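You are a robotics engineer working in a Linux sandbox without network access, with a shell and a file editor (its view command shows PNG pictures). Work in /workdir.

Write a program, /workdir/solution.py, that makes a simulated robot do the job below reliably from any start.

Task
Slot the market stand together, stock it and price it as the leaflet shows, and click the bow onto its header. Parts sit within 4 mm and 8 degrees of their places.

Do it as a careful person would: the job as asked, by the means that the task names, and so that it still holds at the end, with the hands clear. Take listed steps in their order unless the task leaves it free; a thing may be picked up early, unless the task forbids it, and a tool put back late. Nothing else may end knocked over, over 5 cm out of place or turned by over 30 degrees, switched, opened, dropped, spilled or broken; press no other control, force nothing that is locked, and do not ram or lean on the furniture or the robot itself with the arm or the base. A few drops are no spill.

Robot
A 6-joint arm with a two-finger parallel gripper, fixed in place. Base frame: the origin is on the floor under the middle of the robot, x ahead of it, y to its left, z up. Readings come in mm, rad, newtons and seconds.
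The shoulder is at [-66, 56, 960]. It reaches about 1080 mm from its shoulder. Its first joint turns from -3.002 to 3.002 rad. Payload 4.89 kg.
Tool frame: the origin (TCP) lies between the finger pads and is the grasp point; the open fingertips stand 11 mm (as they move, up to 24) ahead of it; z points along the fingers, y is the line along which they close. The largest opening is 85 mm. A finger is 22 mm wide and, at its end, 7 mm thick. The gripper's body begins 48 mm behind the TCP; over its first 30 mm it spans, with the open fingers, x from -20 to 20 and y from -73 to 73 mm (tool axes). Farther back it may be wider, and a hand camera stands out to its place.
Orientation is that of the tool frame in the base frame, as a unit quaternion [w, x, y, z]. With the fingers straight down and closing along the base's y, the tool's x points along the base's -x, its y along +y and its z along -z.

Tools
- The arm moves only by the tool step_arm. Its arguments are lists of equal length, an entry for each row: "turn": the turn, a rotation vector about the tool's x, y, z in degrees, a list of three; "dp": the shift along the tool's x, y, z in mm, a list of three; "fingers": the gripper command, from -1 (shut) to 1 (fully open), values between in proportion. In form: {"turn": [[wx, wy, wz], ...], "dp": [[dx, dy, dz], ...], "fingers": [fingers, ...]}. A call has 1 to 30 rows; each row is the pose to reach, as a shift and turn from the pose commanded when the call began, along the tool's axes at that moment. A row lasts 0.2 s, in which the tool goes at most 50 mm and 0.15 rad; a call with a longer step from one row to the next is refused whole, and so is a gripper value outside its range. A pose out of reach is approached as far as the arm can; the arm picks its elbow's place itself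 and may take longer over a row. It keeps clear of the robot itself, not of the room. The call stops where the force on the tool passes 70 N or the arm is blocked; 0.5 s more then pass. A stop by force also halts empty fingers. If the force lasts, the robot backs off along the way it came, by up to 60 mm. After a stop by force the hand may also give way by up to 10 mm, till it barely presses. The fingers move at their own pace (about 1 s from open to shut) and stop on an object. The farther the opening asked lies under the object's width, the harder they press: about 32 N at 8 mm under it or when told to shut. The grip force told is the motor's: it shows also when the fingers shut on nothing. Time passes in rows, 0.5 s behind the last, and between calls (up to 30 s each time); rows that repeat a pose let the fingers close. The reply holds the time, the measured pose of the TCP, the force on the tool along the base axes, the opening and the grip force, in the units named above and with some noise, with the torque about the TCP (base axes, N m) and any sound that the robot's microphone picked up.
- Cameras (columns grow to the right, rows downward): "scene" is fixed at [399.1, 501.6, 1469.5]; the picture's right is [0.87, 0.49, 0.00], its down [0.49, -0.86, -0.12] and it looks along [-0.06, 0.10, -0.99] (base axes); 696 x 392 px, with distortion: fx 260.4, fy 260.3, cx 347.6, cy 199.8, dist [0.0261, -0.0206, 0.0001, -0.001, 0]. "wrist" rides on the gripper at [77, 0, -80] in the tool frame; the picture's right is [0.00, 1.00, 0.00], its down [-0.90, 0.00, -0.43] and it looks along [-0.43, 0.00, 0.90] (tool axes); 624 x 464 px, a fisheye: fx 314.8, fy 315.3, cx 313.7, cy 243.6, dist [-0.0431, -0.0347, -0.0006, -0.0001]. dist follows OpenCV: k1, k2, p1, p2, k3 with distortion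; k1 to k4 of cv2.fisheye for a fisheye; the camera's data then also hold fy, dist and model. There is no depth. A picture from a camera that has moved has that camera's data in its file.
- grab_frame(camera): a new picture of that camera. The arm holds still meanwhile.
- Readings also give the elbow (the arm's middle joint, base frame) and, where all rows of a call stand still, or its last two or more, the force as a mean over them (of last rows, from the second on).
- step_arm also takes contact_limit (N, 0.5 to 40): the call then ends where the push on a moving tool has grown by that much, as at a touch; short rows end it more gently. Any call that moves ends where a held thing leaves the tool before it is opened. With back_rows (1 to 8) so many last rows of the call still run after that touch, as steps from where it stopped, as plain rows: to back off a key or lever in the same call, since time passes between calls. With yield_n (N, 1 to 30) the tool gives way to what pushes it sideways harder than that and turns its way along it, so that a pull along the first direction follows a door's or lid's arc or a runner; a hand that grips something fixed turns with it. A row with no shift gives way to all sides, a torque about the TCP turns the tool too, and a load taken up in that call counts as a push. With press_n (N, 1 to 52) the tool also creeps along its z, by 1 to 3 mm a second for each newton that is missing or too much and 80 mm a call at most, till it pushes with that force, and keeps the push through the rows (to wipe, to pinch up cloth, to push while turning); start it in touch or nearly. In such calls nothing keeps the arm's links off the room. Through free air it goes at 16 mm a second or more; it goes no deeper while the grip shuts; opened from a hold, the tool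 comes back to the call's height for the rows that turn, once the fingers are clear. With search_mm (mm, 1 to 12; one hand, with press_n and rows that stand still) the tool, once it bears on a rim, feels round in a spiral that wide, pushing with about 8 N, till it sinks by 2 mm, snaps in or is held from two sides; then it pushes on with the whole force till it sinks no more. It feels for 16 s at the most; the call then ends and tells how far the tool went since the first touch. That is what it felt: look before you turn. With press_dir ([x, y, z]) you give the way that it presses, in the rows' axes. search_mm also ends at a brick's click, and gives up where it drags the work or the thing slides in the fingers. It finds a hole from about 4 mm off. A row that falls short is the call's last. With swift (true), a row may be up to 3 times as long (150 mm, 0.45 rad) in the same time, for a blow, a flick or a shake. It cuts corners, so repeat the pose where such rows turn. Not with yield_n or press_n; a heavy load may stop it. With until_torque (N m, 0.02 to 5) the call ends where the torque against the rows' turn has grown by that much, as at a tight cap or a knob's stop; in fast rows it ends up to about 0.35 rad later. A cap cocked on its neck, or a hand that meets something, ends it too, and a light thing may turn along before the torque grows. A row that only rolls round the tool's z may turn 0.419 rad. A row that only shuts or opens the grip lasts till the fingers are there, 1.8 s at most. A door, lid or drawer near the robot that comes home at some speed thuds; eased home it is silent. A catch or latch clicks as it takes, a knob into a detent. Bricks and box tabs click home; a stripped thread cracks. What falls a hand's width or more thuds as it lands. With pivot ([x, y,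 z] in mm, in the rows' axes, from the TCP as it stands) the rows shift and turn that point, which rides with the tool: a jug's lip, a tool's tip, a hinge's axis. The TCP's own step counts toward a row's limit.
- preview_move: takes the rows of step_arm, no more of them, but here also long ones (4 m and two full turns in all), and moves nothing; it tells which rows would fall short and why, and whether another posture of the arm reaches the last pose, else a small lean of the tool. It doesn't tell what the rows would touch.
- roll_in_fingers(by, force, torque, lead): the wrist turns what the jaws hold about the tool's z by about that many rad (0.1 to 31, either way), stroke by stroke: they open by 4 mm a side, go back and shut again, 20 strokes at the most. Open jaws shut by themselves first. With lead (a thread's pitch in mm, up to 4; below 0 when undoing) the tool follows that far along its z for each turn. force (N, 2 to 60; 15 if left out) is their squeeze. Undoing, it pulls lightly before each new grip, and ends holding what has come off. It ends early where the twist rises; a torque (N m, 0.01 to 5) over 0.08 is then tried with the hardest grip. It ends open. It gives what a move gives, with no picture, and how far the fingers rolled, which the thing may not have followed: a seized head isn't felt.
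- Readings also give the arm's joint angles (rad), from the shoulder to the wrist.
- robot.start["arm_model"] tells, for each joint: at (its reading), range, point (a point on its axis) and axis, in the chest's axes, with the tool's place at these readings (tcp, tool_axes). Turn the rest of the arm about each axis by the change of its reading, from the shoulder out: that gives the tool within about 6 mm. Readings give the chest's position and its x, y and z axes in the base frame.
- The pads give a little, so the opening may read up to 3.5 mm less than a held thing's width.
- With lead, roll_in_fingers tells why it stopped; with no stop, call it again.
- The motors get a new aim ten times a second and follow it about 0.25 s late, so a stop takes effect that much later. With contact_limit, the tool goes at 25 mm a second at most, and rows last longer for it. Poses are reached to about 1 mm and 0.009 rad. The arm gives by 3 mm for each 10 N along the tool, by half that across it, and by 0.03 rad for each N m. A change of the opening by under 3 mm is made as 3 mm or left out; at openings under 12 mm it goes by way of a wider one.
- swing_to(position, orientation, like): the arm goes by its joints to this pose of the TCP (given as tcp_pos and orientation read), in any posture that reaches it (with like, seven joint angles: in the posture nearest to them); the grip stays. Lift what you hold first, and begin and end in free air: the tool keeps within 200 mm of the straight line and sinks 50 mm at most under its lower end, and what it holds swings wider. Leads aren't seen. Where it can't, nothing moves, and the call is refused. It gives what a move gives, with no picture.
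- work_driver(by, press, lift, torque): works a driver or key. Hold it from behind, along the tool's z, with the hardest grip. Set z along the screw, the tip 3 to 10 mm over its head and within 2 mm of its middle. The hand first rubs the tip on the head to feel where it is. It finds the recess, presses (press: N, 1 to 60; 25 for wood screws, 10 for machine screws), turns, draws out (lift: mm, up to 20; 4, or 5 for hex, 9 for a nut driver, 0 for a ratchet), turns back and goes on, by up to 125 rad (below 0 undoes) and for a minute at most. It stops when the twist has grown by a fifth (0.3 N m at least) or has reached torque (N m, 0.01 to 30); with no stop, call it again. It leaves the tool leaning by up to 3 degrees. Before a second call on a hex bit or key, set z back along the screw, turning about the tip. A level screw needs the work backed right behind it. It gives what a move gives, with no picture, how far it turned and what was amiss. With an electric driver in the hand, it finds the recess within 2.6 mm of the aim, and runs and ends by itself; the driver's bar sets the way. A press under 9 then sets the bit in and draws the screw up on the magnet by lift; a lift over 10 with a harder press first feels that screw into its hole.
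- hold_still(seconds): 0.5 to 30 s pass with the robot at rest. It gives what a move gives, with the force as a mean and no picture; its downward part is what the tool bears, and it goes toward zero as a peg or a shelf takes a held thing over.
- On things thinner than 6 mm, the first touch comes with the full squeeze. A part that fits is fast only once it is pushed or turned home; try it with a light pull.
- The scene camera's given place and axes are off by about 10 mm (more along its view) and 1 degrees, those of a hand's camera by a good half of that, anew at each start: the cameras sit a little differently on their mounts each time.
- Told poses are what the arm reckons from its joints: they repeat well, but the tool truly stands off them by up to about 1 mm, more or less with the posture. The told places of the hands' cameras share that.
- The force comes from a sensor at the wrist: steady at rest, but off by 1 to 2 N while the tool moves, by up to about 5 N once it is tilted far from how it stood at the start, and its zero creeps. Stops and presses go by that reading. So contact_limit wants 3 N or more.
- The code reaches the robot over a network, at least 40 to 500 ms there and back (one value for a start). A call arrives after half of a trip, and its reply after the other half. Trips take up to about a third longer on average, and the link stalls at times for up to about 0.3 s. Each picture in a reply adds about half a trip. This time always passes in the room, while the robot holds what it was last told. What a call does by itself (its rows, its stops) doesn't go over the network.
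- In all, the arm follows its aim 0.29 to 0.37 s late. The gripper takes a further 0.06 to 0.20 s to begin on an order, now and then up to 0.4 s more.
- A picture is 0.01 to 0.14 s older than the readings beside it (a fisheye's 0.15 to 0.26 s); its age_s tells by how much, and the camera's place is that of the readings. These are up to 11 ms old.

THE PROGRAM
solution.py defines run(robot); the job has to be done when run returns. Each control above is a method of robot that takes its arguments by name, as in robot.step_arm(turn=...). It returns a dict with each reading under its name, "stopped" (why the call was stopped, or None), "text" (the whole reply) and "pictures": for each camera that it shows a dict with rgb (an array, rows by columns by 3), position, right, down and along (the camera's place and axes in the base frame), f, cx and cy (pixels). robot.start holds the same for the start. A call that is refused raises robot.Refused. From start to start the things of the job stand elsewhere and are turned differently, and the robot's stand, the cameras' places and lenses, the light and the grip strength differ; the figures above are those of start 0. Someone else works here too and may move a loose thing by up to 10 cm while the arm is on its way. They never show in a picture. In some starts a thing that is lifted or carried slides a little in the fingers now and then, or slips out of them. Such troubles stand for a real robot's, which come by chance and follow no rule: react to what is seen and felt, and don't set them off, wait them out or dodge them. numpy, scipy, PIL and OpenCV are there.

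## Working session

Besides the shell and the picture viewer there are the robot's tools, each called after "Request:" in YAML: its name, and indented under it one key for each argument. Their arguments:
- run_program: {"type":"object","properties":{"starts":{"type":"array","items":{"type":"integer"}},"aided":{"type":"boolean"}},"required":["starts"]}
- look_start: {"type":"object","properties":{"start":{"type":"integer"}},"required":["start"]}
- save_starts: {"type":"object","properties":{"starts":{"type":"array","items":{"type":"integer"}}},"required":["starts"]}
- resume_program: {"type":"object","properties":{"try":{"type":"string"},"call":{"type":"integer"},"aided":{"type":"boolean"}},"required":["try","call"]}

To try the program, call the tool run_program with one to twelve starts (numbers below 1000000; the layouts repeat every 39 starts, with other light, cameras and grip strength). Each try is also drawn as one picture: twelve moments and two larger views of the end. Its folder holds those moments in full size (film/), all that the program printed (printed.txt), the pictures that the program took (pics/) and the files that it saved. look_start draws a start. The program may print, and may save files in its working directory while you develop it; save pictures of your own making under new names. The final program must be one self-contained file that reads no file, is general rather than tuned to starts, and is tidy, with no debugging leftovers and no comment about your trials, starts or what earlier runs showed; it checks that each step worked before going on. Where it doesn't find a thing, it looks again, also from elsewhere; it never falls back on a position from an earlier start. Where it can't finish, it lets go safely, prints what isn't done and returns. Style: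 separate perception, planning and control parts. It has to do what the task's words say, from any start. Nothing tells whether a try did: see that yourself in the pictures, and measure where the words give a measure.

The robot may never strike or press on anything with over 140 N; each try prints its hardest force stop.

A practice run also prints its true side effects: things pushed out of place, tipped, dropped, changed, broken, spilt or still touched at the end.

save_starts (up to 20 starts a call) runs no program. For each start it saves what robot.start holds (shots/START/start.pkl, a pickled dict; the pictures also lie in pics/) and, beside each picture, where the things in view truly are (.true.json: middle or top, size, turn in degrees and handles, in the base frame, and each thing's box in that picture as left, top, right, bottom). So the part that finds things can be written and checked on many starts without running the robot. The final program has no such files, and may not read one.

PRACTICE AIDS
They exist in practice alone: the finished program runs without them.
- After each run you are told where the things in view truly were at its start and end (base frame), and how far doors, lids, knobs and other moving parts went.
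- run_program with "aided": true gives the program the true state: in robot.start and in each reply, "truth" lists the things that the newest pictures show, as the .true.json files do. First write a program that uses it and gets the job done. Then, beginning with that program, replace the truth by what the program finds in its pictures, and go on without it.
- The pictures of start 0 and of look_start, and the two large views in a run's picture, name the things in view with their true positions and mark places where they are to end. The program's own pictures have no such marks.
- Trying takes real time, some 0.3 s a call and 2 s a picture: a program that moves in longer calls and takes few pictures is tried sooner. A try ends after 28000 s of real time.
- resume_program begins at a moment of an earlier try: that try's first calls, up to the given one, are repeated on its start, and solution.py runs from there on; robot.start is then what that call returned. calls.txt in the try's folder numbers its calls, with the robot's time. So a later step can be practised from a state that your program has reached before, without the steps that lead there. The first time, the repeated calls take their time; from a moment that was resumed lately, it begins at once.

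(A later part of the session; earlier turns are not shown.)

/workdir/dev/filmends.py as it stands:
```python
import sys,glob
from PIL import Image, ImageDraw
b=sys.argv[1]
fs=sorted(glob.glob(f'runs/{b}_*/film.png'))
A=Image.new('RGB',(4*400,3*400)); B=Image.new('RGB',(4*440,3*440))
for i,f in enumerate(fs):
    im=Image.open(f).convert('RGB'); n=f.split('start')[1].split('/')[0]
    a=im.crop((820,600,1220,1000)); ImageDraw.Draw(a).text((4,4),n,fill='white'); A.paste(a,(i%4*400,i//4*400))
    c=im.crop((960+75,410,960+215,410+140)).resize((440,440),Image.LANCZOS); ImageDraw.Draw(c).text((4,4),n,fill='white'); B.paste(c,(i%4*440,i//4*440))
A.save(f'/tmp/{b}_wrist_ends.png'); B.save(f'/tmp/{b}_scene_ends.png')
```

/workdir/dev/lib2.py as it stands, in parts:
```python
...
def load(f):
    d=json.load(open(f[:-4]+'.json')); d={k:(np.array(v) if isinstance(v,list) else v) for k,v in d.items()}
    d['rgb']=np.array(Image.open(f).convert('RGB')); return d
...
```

Request:
run_program:
  starts: [500011,500057,500103,500149,500195,500241,500287,500333,500379,500425,500471,500517]

```text
start 500011: the program ran to its end; ended at 1822 s after 1131 calls; force stops 0; side effects: none; picture: runs/070_start500011/film.png
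truly, at the start (base frame, mm): plywood stand base middle [510.0, 676.0, 769.0], turned -46.0 degrees; stepped side middle [638.0, 559.0, 884.0], turned -45.0 degrees; stepped side middle [663.0, 534.0, 884.0], turned -45.0 degrees; pink header board middle [849.0, 590.0, 799.0], turned -45.0 degrees; teal name strip middle [828.0, 569.0, 781.0], turned -45.0 degrees; white stand shelf middle [202.0, 842.0, 783.0], turned 134.0 degrees; pink bath fizzer middle [713.0, 422.0, 790.0], turned -45.0 degrees; blue bath fizzer middle [757.0, 378.0, 790.0], turned -45.0 degrees; yellow bath fizzer middle [669.0, 465.0, 790.0], turned -45.0 degrees; yellow price card middle [667.0, 389.0, 792.0], turned -45.0 degrees; white stand shelf middle [296.0, 891.0, 783.0], turned -46.0 degrees; green votive candle middle [803.0, 425.0, 793.0], turned -45.0 degrees; orange votive candle middle [715.0, 512.0, 793.0], turned -45.0 degrees; purple votive candle middle [759.0, 469.0, 793.0], turned -45.0 degrees; green price card middle [707.0, 349.0, 792.0], turned -45.0 degrees; white stand shelf middle [358.0, 950.0, 783.0], turned -46.0 degrees
truly, at the end (base frame, mm): plywood stand base middle [483.0, 649.0, 769.0], turned -46.0 degrees; stepped side middle [560.0, 567.0, 883.0], turned -46.0 degrees; stepped side middle [405.0, 730.0, 883.0], turned -47.0 degrees; pink header board middle [557.0, 720.0, 992.0], turned -46.0 degrees; teal name strip middle [407.0, 577.0, 794.0], turned -46.0 degrees; white stand shelf middle [436.0, 604.0, 815.0], turned -46.0 degrees; pink bath fizzer middle [382.0, 661.0, 835.0], turned 15.0 degrees; blue bath fizzer middle [418.0, 623.0, 835.0], turned 13.0 degrees; yellow bath fizzer middle [454.0, 584.0, 835.0], turned 13.0 degrees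; yellow price card middle [484.0, 541.0, 836.0], turned -46.0 degrees; white stand shelf middle [481.0, 647.0, 850.0], turned -46.0 degrees; green votive candle middle [426.0, 703.0, 872.0], turned -45.0 degrees; orange votive candle middle [462.0, 666.0, 872.0], turned -46.0 degrees; purple votive candle middle [498.0, 628.0, 872.0], turned -47.0 degrees; green price card middle [529.0, 584.0, 871.0], turned -46.0 degrees; white stand shelf middle [526.0, 689.0, 885.0], turned -46.0 degrees

start 500057: the program ran to its end; ended at 1369 s after 1059 calls; force stops 0; side effects: none; picture: runs/070_start500057/film.png
truly, at the start (base frame, mm): plywood stand base middle [472.0, 661.0, 769.0], turned -42.0 degrees; stepped side middle [606.0, 525.0, 884.0], turned -45.0 degrees; stepped side middle [632.0, 499.0, 884.0], turned -45.0 degrees; pink header board middle [818.0, 554.0, 799.0], turned -45.0 degrees; teal name strip middle [797.0, 534.0, 781.0], turned -45.0 degrees; white stand shelf middle [185.0, 818.0, 783.0], turned -45.0 degrees; pink bath fizzer middle [681.0, 387.0, 790.0], turned -45.0 degrees; blue bath fizzer middle [724.0, 343.0, 790.0], turned -45.0 degrees; yellow bath fizzer middle [637.0, 431.0, 790.0], turned -45.0 degrees; yellow price card middle [634.0, 355.0, 792.0], turned -45.0 degrees; white stand shelf middle [246.0, 878.0, 783.0], turned -45.0 degrees; green votive candle middle [771.0, 390.0, 793.0], turned -45.0 degrees; orange votive candle middle [693.0, 483.0, 793.0], turned -130.0 degrees; purple votive candle middle [727.0, 434.0, 793.0], turned -45.0 degrees; green price card middle [674.0, 315.0, 792.0], turned -45.0 degrees; white stand shelf middle [284.0, 959.0, 783.0], turned 135.0 degrees
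truly, at the end (base frame, mm): plywood stand base middle [448.0, 634.0, 769.0], turned -41.0 degrees; stepped side middle [532.0, 560.0, 883.0], turned -41.0 degrees; stepped side middle [364.0, 708.0, 883.0], turned -41.0 degrees; pink header board middle [799.0, 574.0, 795.0], turned -45.0 degrees; teal name strip middle [380.0, 556.0, 794.0], turned -41.0 degrees; white stand shelf middle [406.0, 586.0, 815.0], turned -41.0 degrees; pink bath fizzer middle [347.0, 637.0, 835.0], turned 19.0 degrees; blue bath fizzer middle [387.0, 604.0, 835.0], turned 18.0 degrees; yellow bath fizzer middle [426.0, 569.0, 835.0], turned 19.0 degrees; yellow price card middle [460.0, 529.0, 836.0], turned -41.0 degrees; white stand shelf middle [446.0, 632.0, 850.0], turned -41.0 degrees; green votive candle middle [387.0, 683.0, 872.0], turned -41.0 degrees; orange votive candle middle [426.0, 650.0, 872.0], turned -126.0 degrees; purple votive candle middle [465.0, 615.0, 872.0], turned -41.0 degrees; green price card middle [498.0, 573.0, 871.0], turned -41.0 degrees; white stand shelf middle [488.0, 679.0, 885.0], turned -41.0 degrees
Not done: header, as there is no way to take it.
Not done: bow, as what it rests on is missing.

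start 500103: the program ran to its end; ended at 1323 s after 848 calls; force stops 0; side effects: none; picture: runs/070_start500103/film.png
truly, at the start (base frame, mm): plywood stand base middle [332.0, 672.0, 769.0], turned -45.0 degrees; stepped side middle [467.0, 530.0, 884.0], turned -47.0 degrees; stepped side middle [491.0, 503.0, 884.0], turned -47.0 degrees; pink header board middle [679.0, 552.0, 799.0], turned -47.0 degrees; teal name strip middle [657.0, 532.0, 781.0], turned -47.0 degrees; white stand shelf middle [18.0, 842.0, 783.0], turned -48.0 degrees; pink bath fizzer middle [536.0, 390.0, 790.0], turned -47.0 degrees; blue bath fizzer middle [578.0, 344.0, 790.0], turned -47.0 degrees; yellow bath fizzer middle [494.0, 435.0, 790.0], turned -47.0 degrees; yellow price card middle [489.0, 359.0, 792.0], turned -47.0 degrees; white stand shelf middle [81.0, 899.0, 783.0], turned -48.0 degrees; green votive candle middle [627.0, 389.0, 793.0], turned -47.0 degrees; orange votive candle middle [542.0, 480.0, 793.0], turned -47.0 degrees; purple votive candle middle [585.0, 435.0, 793.0], turned -47.0 degrees; green price card middle [527.0, 317.0, 792.0], turned -47.0 degrees; white stand shelf middle [145.0, 955.0, 783.0], turned -48.0 degrees
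truly, at the end (base frame, mm): plywood stand base middle [332.0, 672.0, 769.0], turned -45.0 degrees; stepped side middle [411.0, 593.0, 883.0], turned -45.0 degrees; stepped side middle [252.0, 750.0, 883.0], turned -45.0 degrees; pink header board middle [405.0, 746.0, 992.0], turned -45.0 degrees; teal name strip middle [258.0, 598.0, 794.0], turned -45.0 degrees; white stand shelf middle [287.0, 626.0, 815.0], turned -44.0 degrees; pink bath fizzer middle [231.0, 681.0, 835.0], turned 16.0 degrees; blue bath fizzer middle [268.0, 645.0, 835.0], turned 76.0 degrees; yellow bath fizzer middle [305.0, 608.0, 835.0], turned -14.0 degrees; yellow price card middle [337.0, 565.0, 836.0], turned -44.0 degrees; white stand shelf middle [330.0, 671.0, 850.0], turned -45.0 degrees; green votive candle middle [275.0, 725.0, 872.0], turned -44.0 degrees; orange votive candle middle [312.0, 688.0, 872.0], turned -46.0 degrees; purple votive candle middle [349.0, 651.0, 872.0], turned -46.0 degrees; green price card middle [380.0, 609.0, 871.0], turned -44.0 degrees; white stand shelf middle [375.0, 714.0, 885.0], turned -45.0 degrees

start 500149: the program ran to its end; ended at 1633 s after 975 calls; force stops 0; side effects: none; picture: runs/070_start500149/film.png
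truly, at the start (base frame, mm): plywood stand base middle [402.0, 646.0, 769.0], turned -42.0 degrees; stepped side middle [533.0, 525.0, 884.0], turned -44.0 degrees; stepped side middle [559.0, 501.0, 884.0], turned -44.0 degrees; pink header board middle [744.0, 560.0, 799.0], turned -44.0 degrees; teal name strip middle [724.0, 539.0, 781.0], turned -44.0 degrees; white stand shelf middle [79.0, 848.0, 783.0], turned -48.0 degrees; pink bath fizzer middle [611.0, 390.0, 790.0], turned -44.0 degrees; blue bath fizzer middle [656.0, 347.0, 790.0], turned -44.0 degrees; yellow bath fizzer middle [566.0, 433.0, 790.0], turned -44.0 degrees; yellow price card middle [565.0, 356.0, 792.0], turned -44.0 degrees; white stand shelf middle [142.0, 905.0, 783.0], turned -48.0 degrees; green votive candle middle [702.0, 395.0, 793.0], turned -44.0 degrees; orange votive candle middle [612.0, 480.0, 793.0], turned -44.0 degrees; purple votive candle middle [657.0, 437.0, 793.0], turned -44.0 degrees; green price card middle [607.0, 317.0, 792.0], turned -44.0 degrees; white stand shelf middle [205.0, 962.0, 783.0], turned -48.0 degrees
truly, at the end (base frame, mm): plywood stand base middle [402.0, 646.0, 769.0], turned -42.0 degrees; stepped side middle [485.0, 571.0, 883.0], turned -42.0 degrees; stepped side middle [318.0, 721.0, 883.0], turned -42.0 degrees; pink header board middle [471.0, 723.0, 992.0], turned -42.0 degrees; teal name strip middle [333.0, 568.0, 794.0], turned -42.0 degrees; white stand shelf middle [360.0, 599.0, 815.0], turned -42.0 degrees; pink bath fizzer middle [302.0, 651.0, 835.0], turned 19.0 degrees; blue bath fizzer middle [341.0, 616.0, 835.0], turned 79.0 degrees; yellow bath fizzer middle [380.0, 581.0, 835.0], turned 18.0 degrees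; yellow price card middle [413.0, 541.0, 836.0], turned -42.0 degrees; white stand shelf middle [401.0, 645.0, 850.0], turned -42.0 degrees; green votive candle middle [343.0, 697.0, 872.0], turned -40.0 degrees; orange votive candle middle [382.0, 662.0, 872.0], turned -42.0 degrees; purple votive candle middle [420.0, 627.0, 872.0], turned -45.0 degrees; green price card middle [454.0, 586.0, 871.0], turned -42.0 degrees; white stand shelf middle [442.0, 691.0, 885.0], turned -42.0 degrees

start 500195: the program ran to its end; ended at 1338 s after 999 calls; force stops 0; side effects: none; picture: runs/070_start500195/film.png
truly, at the start (base frame, mm): plywood stand base middle [509.0, 636.0, 769.0], turned -45.0 degrees; stepped side middle [621.0, 476.0, 884.0], turned -42.0 degrees; stepped side middle [648.0, 452.0, 884.0], turned -42.0 degrees; pink header board middle [830.0, 517.0, 799.0], turned -42.0 degrees; teal name strip middle [811.0, 496.0, 781.0], turned -42.0 degrees; white stand shelf middle [192.0, 810.0, 783.0], turned -44.0 degrees; pink bath fizzer middle [703.0, 343.0, 790.0], turned -42.0 degrees; blue bath fizzer middle [749.0, 301.0, 790.0], turned -42.0 degrees; yellow bath fizzer middle [657.0, 384.0, 790.0], turned -42.0 degrees; yellow price card middle [658.0, 308.0, 792.0], turned -42.0 degrees; white stand shelf middle [251.0, 871.0, 783.0], turned -44.0 degrees; green votive candle middle [793.0, 350.0, 793.0], turned -42.0 degrees; orange votive candle middle [701.0, 433.0, 793.0], turned -42.0 degrees; purple votive candle middle [747.0, 392.0, 793.0], turned -42.0 degrees; green price card middle [701.0, 270.0, 792.0], turned -42.0 degrees; white stand shelf middle [309.0, 933.0, 783.0], turned -44.0 degrees
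truly, at the end (base frame, mm): plywood stand base middle [484.0, 611.0, 769.0], turned -45.0 degrees; stepped side middle [404.0, 689.0, 883.0], turned -45.0 degrees; stepped side middle [563.0, 531.0, 883.0], turned -45.0 degrees; pink header board middle [557.0, 684.0, 992.0], turned -45.0 degrees; teal name strip middle [411.0, 537.0, 794.0], turned -45.0 degrees; white stand shelf middle [439.0, 565.0, 815.0], turned -45.0 degrees; pink bath fizzer middle [383.0, 620.0, 835.0], turned 16.0 degrees; blue bath fizzer middle [420.0, 584.0, 835.0], turned 15.0 degrees; yellow bath fizzer middle [457.0, 546.0, 835.0], turned 14.0 degrees; yellow price card middle [489.0, 505.0, 836.0], turned -45.0 degrees; white stand shelf middle [483.0, 609.0, 850.0], turned -45.0 degrees; green votive candle middle [427.0, 663.0, 872.0], turned -44.0 degrees; orange votive candle middle [464.0, 626.0, 872.0], turned -48.0 degrees; purple votive candle middle [501.0, 590.0, 872.0], turned -44.0 degrees; green price card middle [533.0, 548.0, 871.0], turned -45.0 degrees; white stand shelf middle [526.0, 653.0, 885.0], turned -45.0 degrees

start 500241: the program ran to its end; ended at 1517 s after 1141 calls; force stops 0; side effects: none; picture: runs/070_start500241/film.png
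truly, at the start (base frame, mm): plywood stand base middle [475.0, 669.0, 769.0], turned -45.0 degrees; stepped side middle [592.0, 529.0, 884.0], turned -47.0 degrees; stepped side middle [616.0, 503.0, 884.0], turned -47.0 degrees; pink header board middle [804.0, 550.0, 799.0], turned -47.0 degrees; teal name strip middle [782.0, 531.0, 781.0], turned -47.0 degrees; white stand shelf middle [192.0, 823.0, 783.0], turned -45.0 degrees; pink bath fizzer middle [660.0, 389.0, 790.0], turned -47.0 degrees; blue bath fizzer middle [702.0, 343.0, 790.0], turned -47.0 degrees; yellow bath fizzer middle [605.0, 429.0, 790.0], turned -129.0 degrees; yellow price card middle [613.0, 358.0, 792.0], turned -47.0 degrees; white stand shelf middle [252.0, 883.0, 783.0], turned -45.0 degrees; green votive candle middle [751.0, 388.0, 793.0], turned -47.0 degrees; orange votive candle middle [667.0, 479.0, 793.0], turned -47.0 degrees; purple votive candle middle [709.0, 433.0, 793.0], turned -47.0 degrees; green price card middle [651.0, 316.0, 792.0], turned -47.0 degrees; white stand shelf middle [313.0, 943.0, 783.0], turned -45.0 degrees
truly, at the end (base frame, mm): plywood stand base middle [450.0, 643.0, 769.0], turned -45.0 degrees; stepped side middle [529.0, 564.0, 883.0], turned -45.0 degrees; stepped side middle [370.0, 722.0, 883.0], turned -45.0 degrees; pink header board middle [523.0, 715.0, 992.0], turned -45.0 degrees; teal name strip middle [376.0, 569.0, 794.0], turned -45.0 degrees; white stand shelf middle [404.0, 597.0, 815.0], turned -45.0 degrees; pink bath fizzer middle [349.0, 653.0, 835.0], turned -68.0 degrees; blue bath fizzer middle [386.0, 616.0, 835.0], turned 15.0 degrees; yellow bath fizzer middle [423.0, 578.0, 835.0], turned -97.0 degrees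; yellow price card middle [454.0, 536.0, 836.0], turned -45.0 degrees; white stand shelf middle [449.0, 641.0, 850.0], turned -45.0 degrees; green votive candle middle [394.0, 695.0, 872.0], turned -44.0 degrees; orange votive candle middle [430.0, 658.0, 872.0], turned -48.0 degrees; purple votive candle middle [467.0, 622.0, 872.0], turned -47.0 degrees; green price card middle [498.0, 581.0, 871.0], turned -45.0 degrees; white stand shelf middle [493.0, 685.0, 885.0], turned -45.0 degrees

start 500287: the program ran to its end; ended at 1293 s after 896 calls; force stops 0; side effects: none; picture: runs/070_start500287/film.png
truly, at the start (base frame, mm): plywood stand base middle [403.0, 601.0, 769.0], turned -45.0 degrees; stepped side middle [518.0, 452.0, 884.0], turned -45.0 degrees; stepped side middle [543.0, 426.0, 884.0], turned -45.0 degrees; pink header board middle [729.0, 480.0, 799.0], turned -45.0 degrees; teal name strip middle [708.0, 460.0, 781.0], turned -45.0 degrees; white stand shelf middle [129.0, 709.0, 783.0], turned 145.0 degrees; pink bath fizzer middle [591.0, 314.0, 790.0], turned -45.0 degrees; blue bath fizzer middle [635.0, 270.0, 790.0], turned -45.0 degrees; yellow bath fizzer middle [548.0, 358.0, 790.0], turned -45.0 degrees; yellow price card middle [544.0, 282.0, 792.0], turned -45.0 degrees; white stand shelf middle [182.0, 812.0, 783.0], turned -45.0 degrees; green votive candle middle [682.0, 316.0, 793.0], turned -45.0 degrees; orange votive candle middle [595.0, 404.0, 793.0], turned -45.0 degrees; purple votive candle middle [638.0, 360.0, 793.0], turned -45.0 degrees; green price card middle [584.0, 241.0, 792.0], turned -45.0 degrees; white stand shelf middle [243.0, 872.0, 783.0], turned -45.0 degrees
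truly, at the end (base frame, mm): plywood stand base middle [403.0, 601.0, 769.0], turned -45.0 degrees; stepped side middle [481.0, 521.0, 883.0], turned -45.0 degrees; stepped side middle [323.0, 679.0, 883.0], turned -45.0 degrees; pink header board middle [476.0, 674.0, 992.0], turned -45.0 degrees; teal name strip middle [329.0, 526.0, 794.0], turned -45.0 degrees; white stand shelf middle [401.0, 598.0, 850.0], turned -45.0 degrees; pink bath fizzer middle [303.0, 611.0, 835.0], turned 15.0 degrees; blue bath fizzer middle [339.0, 573.0, 835.0], turned 75.0 degrees; yellow bath fizzer middle [376.0, 536.0, 835.0], turned 15.0 degrees; yellow price card middle [407.0, 493.0, 836.0], turned -45.0 degrees; white stand shelf middle [358.0, 555.0, 815.0], turned -45.0 degrees; green votive candle middle [345.0, 653.0, 872.0], turned -44.0 degrees; orange votive candle middle [381.0, 616.0, 872.0], turned -45.0 degrees; purple votive candle middle [418.0, 580.0, 872.0], turned -45.0 degrees; green price card middle [451.0, 537.0, 871.0], turned -45.0 degrees; white stand shelf middle [444.0, 643.0, 885.0], turned -45.0 degrees

start 500333: the program ran to its end; ended at 1584 s after 1029 calls; force stops 0; side effects: none; picture: runs/070_start500333/film.png
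truly, at the start (base frame, mm): plywood stand base middle [314.0, 663.0, 769.0], turned -39.0 degrees; stepped side middle [455.0, 516.0, 884.0], turned -39.0 degrees; stepped side middle [482.0, 493.0, 884.0], turned -39.0 degrees; pink header board middle [662.0, 567.0, 799.0], turned -39.0 degrees; teal name strip middle [643.0, 545.0, 781.0], turned -39.0 degrees; white stand shelf middle [51.0, 822.0, 783.0], turned -45.0 degrees; pink bath fizzer middle [542.0, 387.0, 790.0], turned -39.0 degrees; blue bath fizzer middle [590.0, 348.0, 790.0], turned -39.0 degrees; yellow bath fizzer middle [494.0, 426.0, 790.0], turned -39.0 degrees; yellow price card middle [499.0, 350.0, 792.0], turned -39.0 degrees; white stand shelf middle [111.0, 883.0, 783.0], turned -45.0 degrees; green votive candle middle [632.0, 399.0, 793.0], turned -39.0 degrees; orange votive candle middle [536.0, 477.0, 793.0], turned -39.0 degrees; purple votive candle middle [584.0, 438.0, 793.0], turned -39.0 degrees; green price card middle [543.0, 314.0, 792.0], turned -39.0 degrees; white stand shelf middle [171.0, 943.0, 783.0], turned -45.0 degrees
truly, at the end (base frame, mm): plywood stand base middle [314.0, 663.0, 769.0], turned -39.0 degrees; stepped side middle [402.0, 592.0, 883.0], turned -39.0 degrees; stepped side middle [227.0, 732.0, 883.0], turned -39.0 degrees; pink header board middle [379.0, 744.0, 992.0], turned -39.0 degrees; teal name strip middle [249.0, 581.0, 794.0], turned -39.0 degrees; white stand shelf middle [275.0, 614.0, 815.0], turned -39.0 degrees; pink bath fizzer middle [213.0, 662.0, 835.0], turned 22.0 degrees; blue bath fizzer middle [254.0, 630.0, 835.0], turned -129.0 degrees; yellow bath fizzer middle [295.0, 596.0, 835.0], turned 21.0 degrees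; yellow price card middle [331.0, 559.0, 836.0], turned -39.0 degrees; white stand shelf middle [313.0, 661.0, 850.0], turned -39.0 degrees; green votive candle middle [252.0, 708.0, 872.0], turned -38.0 degrees; orange votive candle middle [292.0, 676.0, 872.0], turned -40.0 degrees; purple votive candle middle [333.0, 643.0, 872.0], turned -39.0 degrees; green price card middle [369.0, 606.0, 871.0], turned -39.0 degrees; white stand shelf middle [352.0, 709.0, 885.0], turned -39.0 degrees

start 500379: the program ran to its end; ended at 1793 s after 1212 calls; force stops 0; side effects: none; picture: runs/070_start500379/film.png
truly, at the start (base frame, mm): plywood stand base middle [290.0, 683.0, 769.0], turned -46.0 degrees; stepped side middle [420.0, 554.0, 884.0], turned -42.0 degrees; stepped side middle [446.0, 530.0, 884.0], turned -42.0 degrees; pink header board middle [629.0, 595.0, 799.0], turned -42.0 degrees; teal name strip middle [609.0, 573.0, 781.0], turned -42.0 degrees; white stand shelf middle [23.0, 844.0, 783.0], turned -43.0 degrees; pink bath fizzer middle [501.0, 420.0, 790.0], turned -42.0 degrees; blue bath fizzer middle [547.0, 379.0, 790.0], turned -42.0 degrees; yellow bath fizzer middle [455.0, 462.0, 790.0], turned -42.0 degrees; yellow price card middle [456.0, 386.0, 792.0], turned -42.0 degrees; white stand shelf middle [42.0, 919.0, 783.0], turned -43.0 degrees; green votive candle middle [591.0, 428.0, 793.0], turned -42.0 degrees; orange votive candle middle [499.0, 511.0, 793.0], turned -42.0 degrees; purple votive candle middle [545.0, 469.0, 793.0], turned -42.0 degrees; green price card middle [499.0, 347.0, 792.0], turned -42.0 degrees; white stand shelf middle [140.0, 968.0, 783.0], turned -43.0 degrees
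truly, at the end (base frame, mm): plywood stand base middle [290.0, 683.0, 769.0], turned -46.0 degrees; stepped side middle [368.0, 603.0, 883.0], turned -46.0 degrees; stepped side middle [211.0, 763.0, 883.0], turned -46.0 degrees; pink header board middle [365.0, 755.0, 992.0], turned -46.0 degrees; teal name strip middle [215.0, 611.0, 794.0], turned -46.0 degrees; white stand shelf middle [288.0, 682.0, 850.0], turned -46.0 degrees; pink bath fizzer middle [190.0, 696.0, 835.0], turned 1.0 degrees; blue bath fizzer middle [226.0, 658.0, 835.0], turned -134.0 degrees; yellow bath fizzer middle [263.0, 620.0, 835.0], turned -15.0 degrees; yellow price card middle [293.0, 578.0, 836.0], turned -46.0 degrees; white stand shelf middle [333.0, 725.0, 885.0], turned -46.0 degrees; green votive candle middle [232.0, 738.0, 872.0], turned -46.0 degrees; orange votive candle middle [270.0, 701.0, 872.0], turned -44.0 degrees; purple votive candle middle [306.0, 664.0, 872.0], turned -45.0 degrees; green price card middle [337.0, 620.0, 871.0], turned -45.0 degrees; white stand shelf middle [244.0, 639.0, 815.0], turned -46.0 degrees

start 500425: the program ran to its end; ended at 1500 s after 849 calls; force stops 0; side effects: none; picture: runs/070_start500425/film.png
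truly, at the start (base frame, mm): plywood stand base middle [398.0, 661.0, 769.0], turned -45.0 degrees; stepped side middle [522.0, 534.0, 884.0], turned -45.0 degrees; stepped side middle [548.0, 508.0, 884.0], turned -45.0 degrees; pink header board middle [733.0, 564.0, 799.0], turned -45.0 degrees; teal name strip middle [713.0, 543.0, 781.0], turned -45.0 degrees; white stand shelf middle [133.0, 808.0, 783.0], turned -44.0 degrees; pink bath fizzer middle [597.0, 396.0, 790.0], turned -45.0 degrees; blue bath fizzer middle [641.0, 352.0, 790.0], turned -45.0 degrees; yellow bath fizzer middle [553.0, 440.0, 790.0], turned -45.0 degrees; yellow price card middle [550.0, 364.0, 792.0], turned -45.0 degrees; white stand shelf middle [192.0, 869.0, 783.0], turned -44.0 degrees; green votive candle middle [687.0, 399.0, 793.0], turned -45.0 degrees; orange votive candle middle [600.0, 486.0, 793.0], turned -45.0 degrees; purple votive candle middle [643.0, 443.0, 793.0], turned -45.0 degrees; green price card middle [591.0, 323.0, 792.0], turned -45.0 degrees; white stand shelf middle [251.0, 930.0, 783.0], turned -44.0 degrees
truly, at the end (base frame, mm): plywood stand base middle [398.0, 661.0, 769.0], turned -45.0 degrees; stepped side middle [477.0, 581.0, 883.0], turned -45.0 degrees; stepped side middle [318.0, 739.0, 883.0], turned -45.0 degrees; pink header board middle [471.0, 734.0, 992.0], turned -45.0 degrees; teal name strip middle [324.0, 587.0, 794.0], turned -45.0 degrees; white stand shelf middle [353.0, 616.0, 815.0], turned -45.0 degrees; pink bath fizzer middle [298.0, 671.0, 835.0], turned 16.0 degrees; blue bath fizzer middle [334.0, 635.0, 835.0], turned -135.0 degrees; yellow bath fizzer middle [372.0, 597.0, 835.0], turned 15.0 degrees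; yellow price card middle [404.0, 555.0, 836.0], turned -45.0 degrees; white stand shelf middle [397.0, 659.0, 850.0], turned -45.0 degrees; green votive candle middle [341.0, 713.0, 872.0], turned -43.0 degrees; orange votive candle middle [377.0, 678.0, 872.0], turned -44.0 degrees; purple votive candle middle [416.0, 641.0, 872.0], turned -46.0 degrees; green price card middle [447.0, 599.0, 871.0], turned -45.0 degrees; white stand shelf middle [441.0, 703.0, 885.0], turned -45.0 degrees

start 500471: the program ran to its end; ended at 1797 s after 1086 calls; force stops 0; side effects: none; picture: runs/070_start500471/film.png
truly, at the start (base frame, mm): plywood stand base middle [457.0, 656.0, 769.0], turned -41.0 degrees; stepped side middle [593.0, 534.0, 884.0], turned -45.0 degrees; stepped side middle [618.0, 508.0, 884.0], turned -45.0 degrees; pink header board middle [804.0, 564.0, 799.0], turned -45.0 degrees; teal name strip middle [783.0, 543.0, 781.0], turned -45.0 degrees; white stand shelf middle [161.0, 853.0, 783.0], turned -45.0 degrees; pink bath fizzer middle [668.0, 396.0, 790.0], turned -45.0 degrees; blue bath fizzer middle [711.0, 352.0, 790.0], turned -45.0 degrees; yellow bath fizzer middle [624.0, 440.0, 790.0], turned -45.0 degrees; yellow price card middle [621.0, 364.0, 792.0], turned -45.0 degrees; white stand shelf middle [222.0, 912.0, 783.0], turned -45.0 degrees; green votive candle middle [758.0, 399.0, 793.0], turned -45.0 degrees; orange votive candle middle [670.0, 486.0, 793.0], turned -45.0 degrees; purple votive candle middle [714.0, 443.0, 793.0], turned -45.0 degrees; green price card middle [661.0, 323.0, 792.0], turned -45.0 degrees; white stand shelf middle [282.0, 972.0, 783.0], turned -45.0 degrees
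truly, at the end (base frame, mm): plywood stand base middle [433.0, 629.0, 769.0], turned -41.0 degrees; stepped side middle [516.0, 554.0, 883.0], turned -41.0 degrees; stepped side middle [348.0, 702.0, 883.0], turned -41.0 degrees; pink header board middle [501.0, 707.0, 992.0], turned -41.0 degrees; teal name strip middle [364.0, 551.0, 794.0], turned -41.0 degrees; white stand shelf middle [390.0, 581.0, 815.0], turned -41.0 degrees; pink bath fizzer middle [331.0, 634.0, 835.0], turned 20.0 degrees; blue bath fizzer middle [370.0, 599.0, 835.0], turned 79.0 degrees; yellow bath fizzer middle [409.0, 564.0, 835.0], turned 20.0 degrees; yellow price card middle [443.0, 524.0, 836.0], turned -41.0 degrees; white stand shelf middle [431.0, 628.0, 850.0], turned -41.0 degrees; green votive candle middle [373.0, 678.0, 872.0], turned -40.0 degrees; orange votive candle middle [412.0, 644.0, 872.0], turned -41.0 degrees; purple votive candle middle [450.0, 611.0, 872.0], turned -38.0 degrees; green price card middle [485.0, 571.0, 871.0], turned -41.0 degrees; white stand shelf middle [471.0, 674.0, 885.0], turned -41.0 degrees

start 500517: the program ran to its end; ended at 1978 s after 1362 calls; force stops 0; side effects: none; picture: runs/070_start500517/film.png
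truly, at the start (base frame, mm): plywood stand base middle [437.0, 703.0, 769.0], turned -44.0 degrees; stepped side middle [568.0, 580.0, 884.0], turned -50.0 degrees; stepped side middle [592.0, 553.0, 884.0], turned -50.0 degrees; pink header board middle [781.0, 593.0, 799.0], turned -50.0 degrees; teal name strip middle [759.0, 574.0, 781.0], turned -50.0 degrees; white stand shelf middle [159.0, 837.0, 783.0], turned -43.0 degrees; pink bath fizzer middle [631.0, 437.0, 790.0], turned -50.0 degrees; blue bath fizzer middle [671.0, 390.0, 790.0], turned -50.0 degrees; yellow bath fizzer middle [591.0, 485.0, 790.0], turned -50.0 degrees; yellow price card middle [583.0, 409.0, 792.0], turned -50.0 degrees; white stand shelf middle [217.0, 899.0, 783.0], turned -43.0 degrees; green votive candle middle [722.0, 433.0, 793.0], turned -50.0 degrees; orange votive candle middle [642.0, 527.0, 793.0], turned -50.0 degrees; purple votive candle middle [682.0, 480.0, 793.0], turned -50.0 degrees; green price card middle [619.0, 365.0, 792.0], turned -50.0 degrees; white stand shelf middle [275.0, 961.0, 783.0], turned -43.0 degrees
truly, at the end (base frame, mm): plywood stand base middle [412.0, 677.0, 769.0], turned -44.0 degrees; stepped side middle [492.0, 598.0, 883.0], turned -44.0 degrees; stepped side middle [331.0, 755.0, 883.0], turned -44.0 degrees; pink header board middle [484.0, 751.0, 992.0], turned -44.0 degrees; teal name strip middle [339.0, 602.0, 794.0], turned -44.0 degrees; white stand shelf middle [367.0, 631.0, 815.0], turned -44.0 degrees; pink bath fizzer middle [312.0, 686.0, 835.0], turned 16.0 degrees; blue bath fizzer middle [349.0, 649.0, 835.0], turned 16.0 degrees; yellow bath fizzer middle [386.0, 612.0, 835.0], turned -14.0 degrees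; yellow price card middle [418.0, 571.0, 836.0], turned -44.0 degrees; white stand shelf middle [411.0, 675.0, 850.0], turned -44.0 degrees; green votive candle middle [354.0, 729.0, 872.0], turned -42.0 degrees; orange votive candle middle [392.0, 692.0, 872.0], turned -48.0 degrees; purple votive candle middle [429.0, 657.0, 872.0], turned -43.0 degrees; green price card middle [462.0, 615.0, 871.0], turned -44.0 degrees; white stand shelf middle [454.0, 720.0, 885.0], turned -44.0 degrees
```

```bash
cd /workdir && python3 dev/filmends.py 070 && python3 - <<'E'
import json,glob,re
from PIL import Image,ImageDraw
fs=sorted(glob.glob('/workdir/runs/070_start500057/pics/*wrist.json'),key=lambda f:int(re.findall(r'(\d+)_wrist',f)[0]))
fs=fs[-30:]
im=Image.new('RGB',(6*312,5*232))
for i,f in enumerate(fs):
    p=[round(x) for x in json.load(open(f))['position']]; n=re.findall(r'(\d+)_wrist',f)[0]
    a=Image.open(f[:-5]+'.png').resize((312,232)); ImageDraw.Draw(a).text((2,2),n+' '+str(p),fill='yellow'); im.paste(a,(i%6*312,i//6*232))
im.save('/tmp/f57.png')
E
```

```text
(no output)
```

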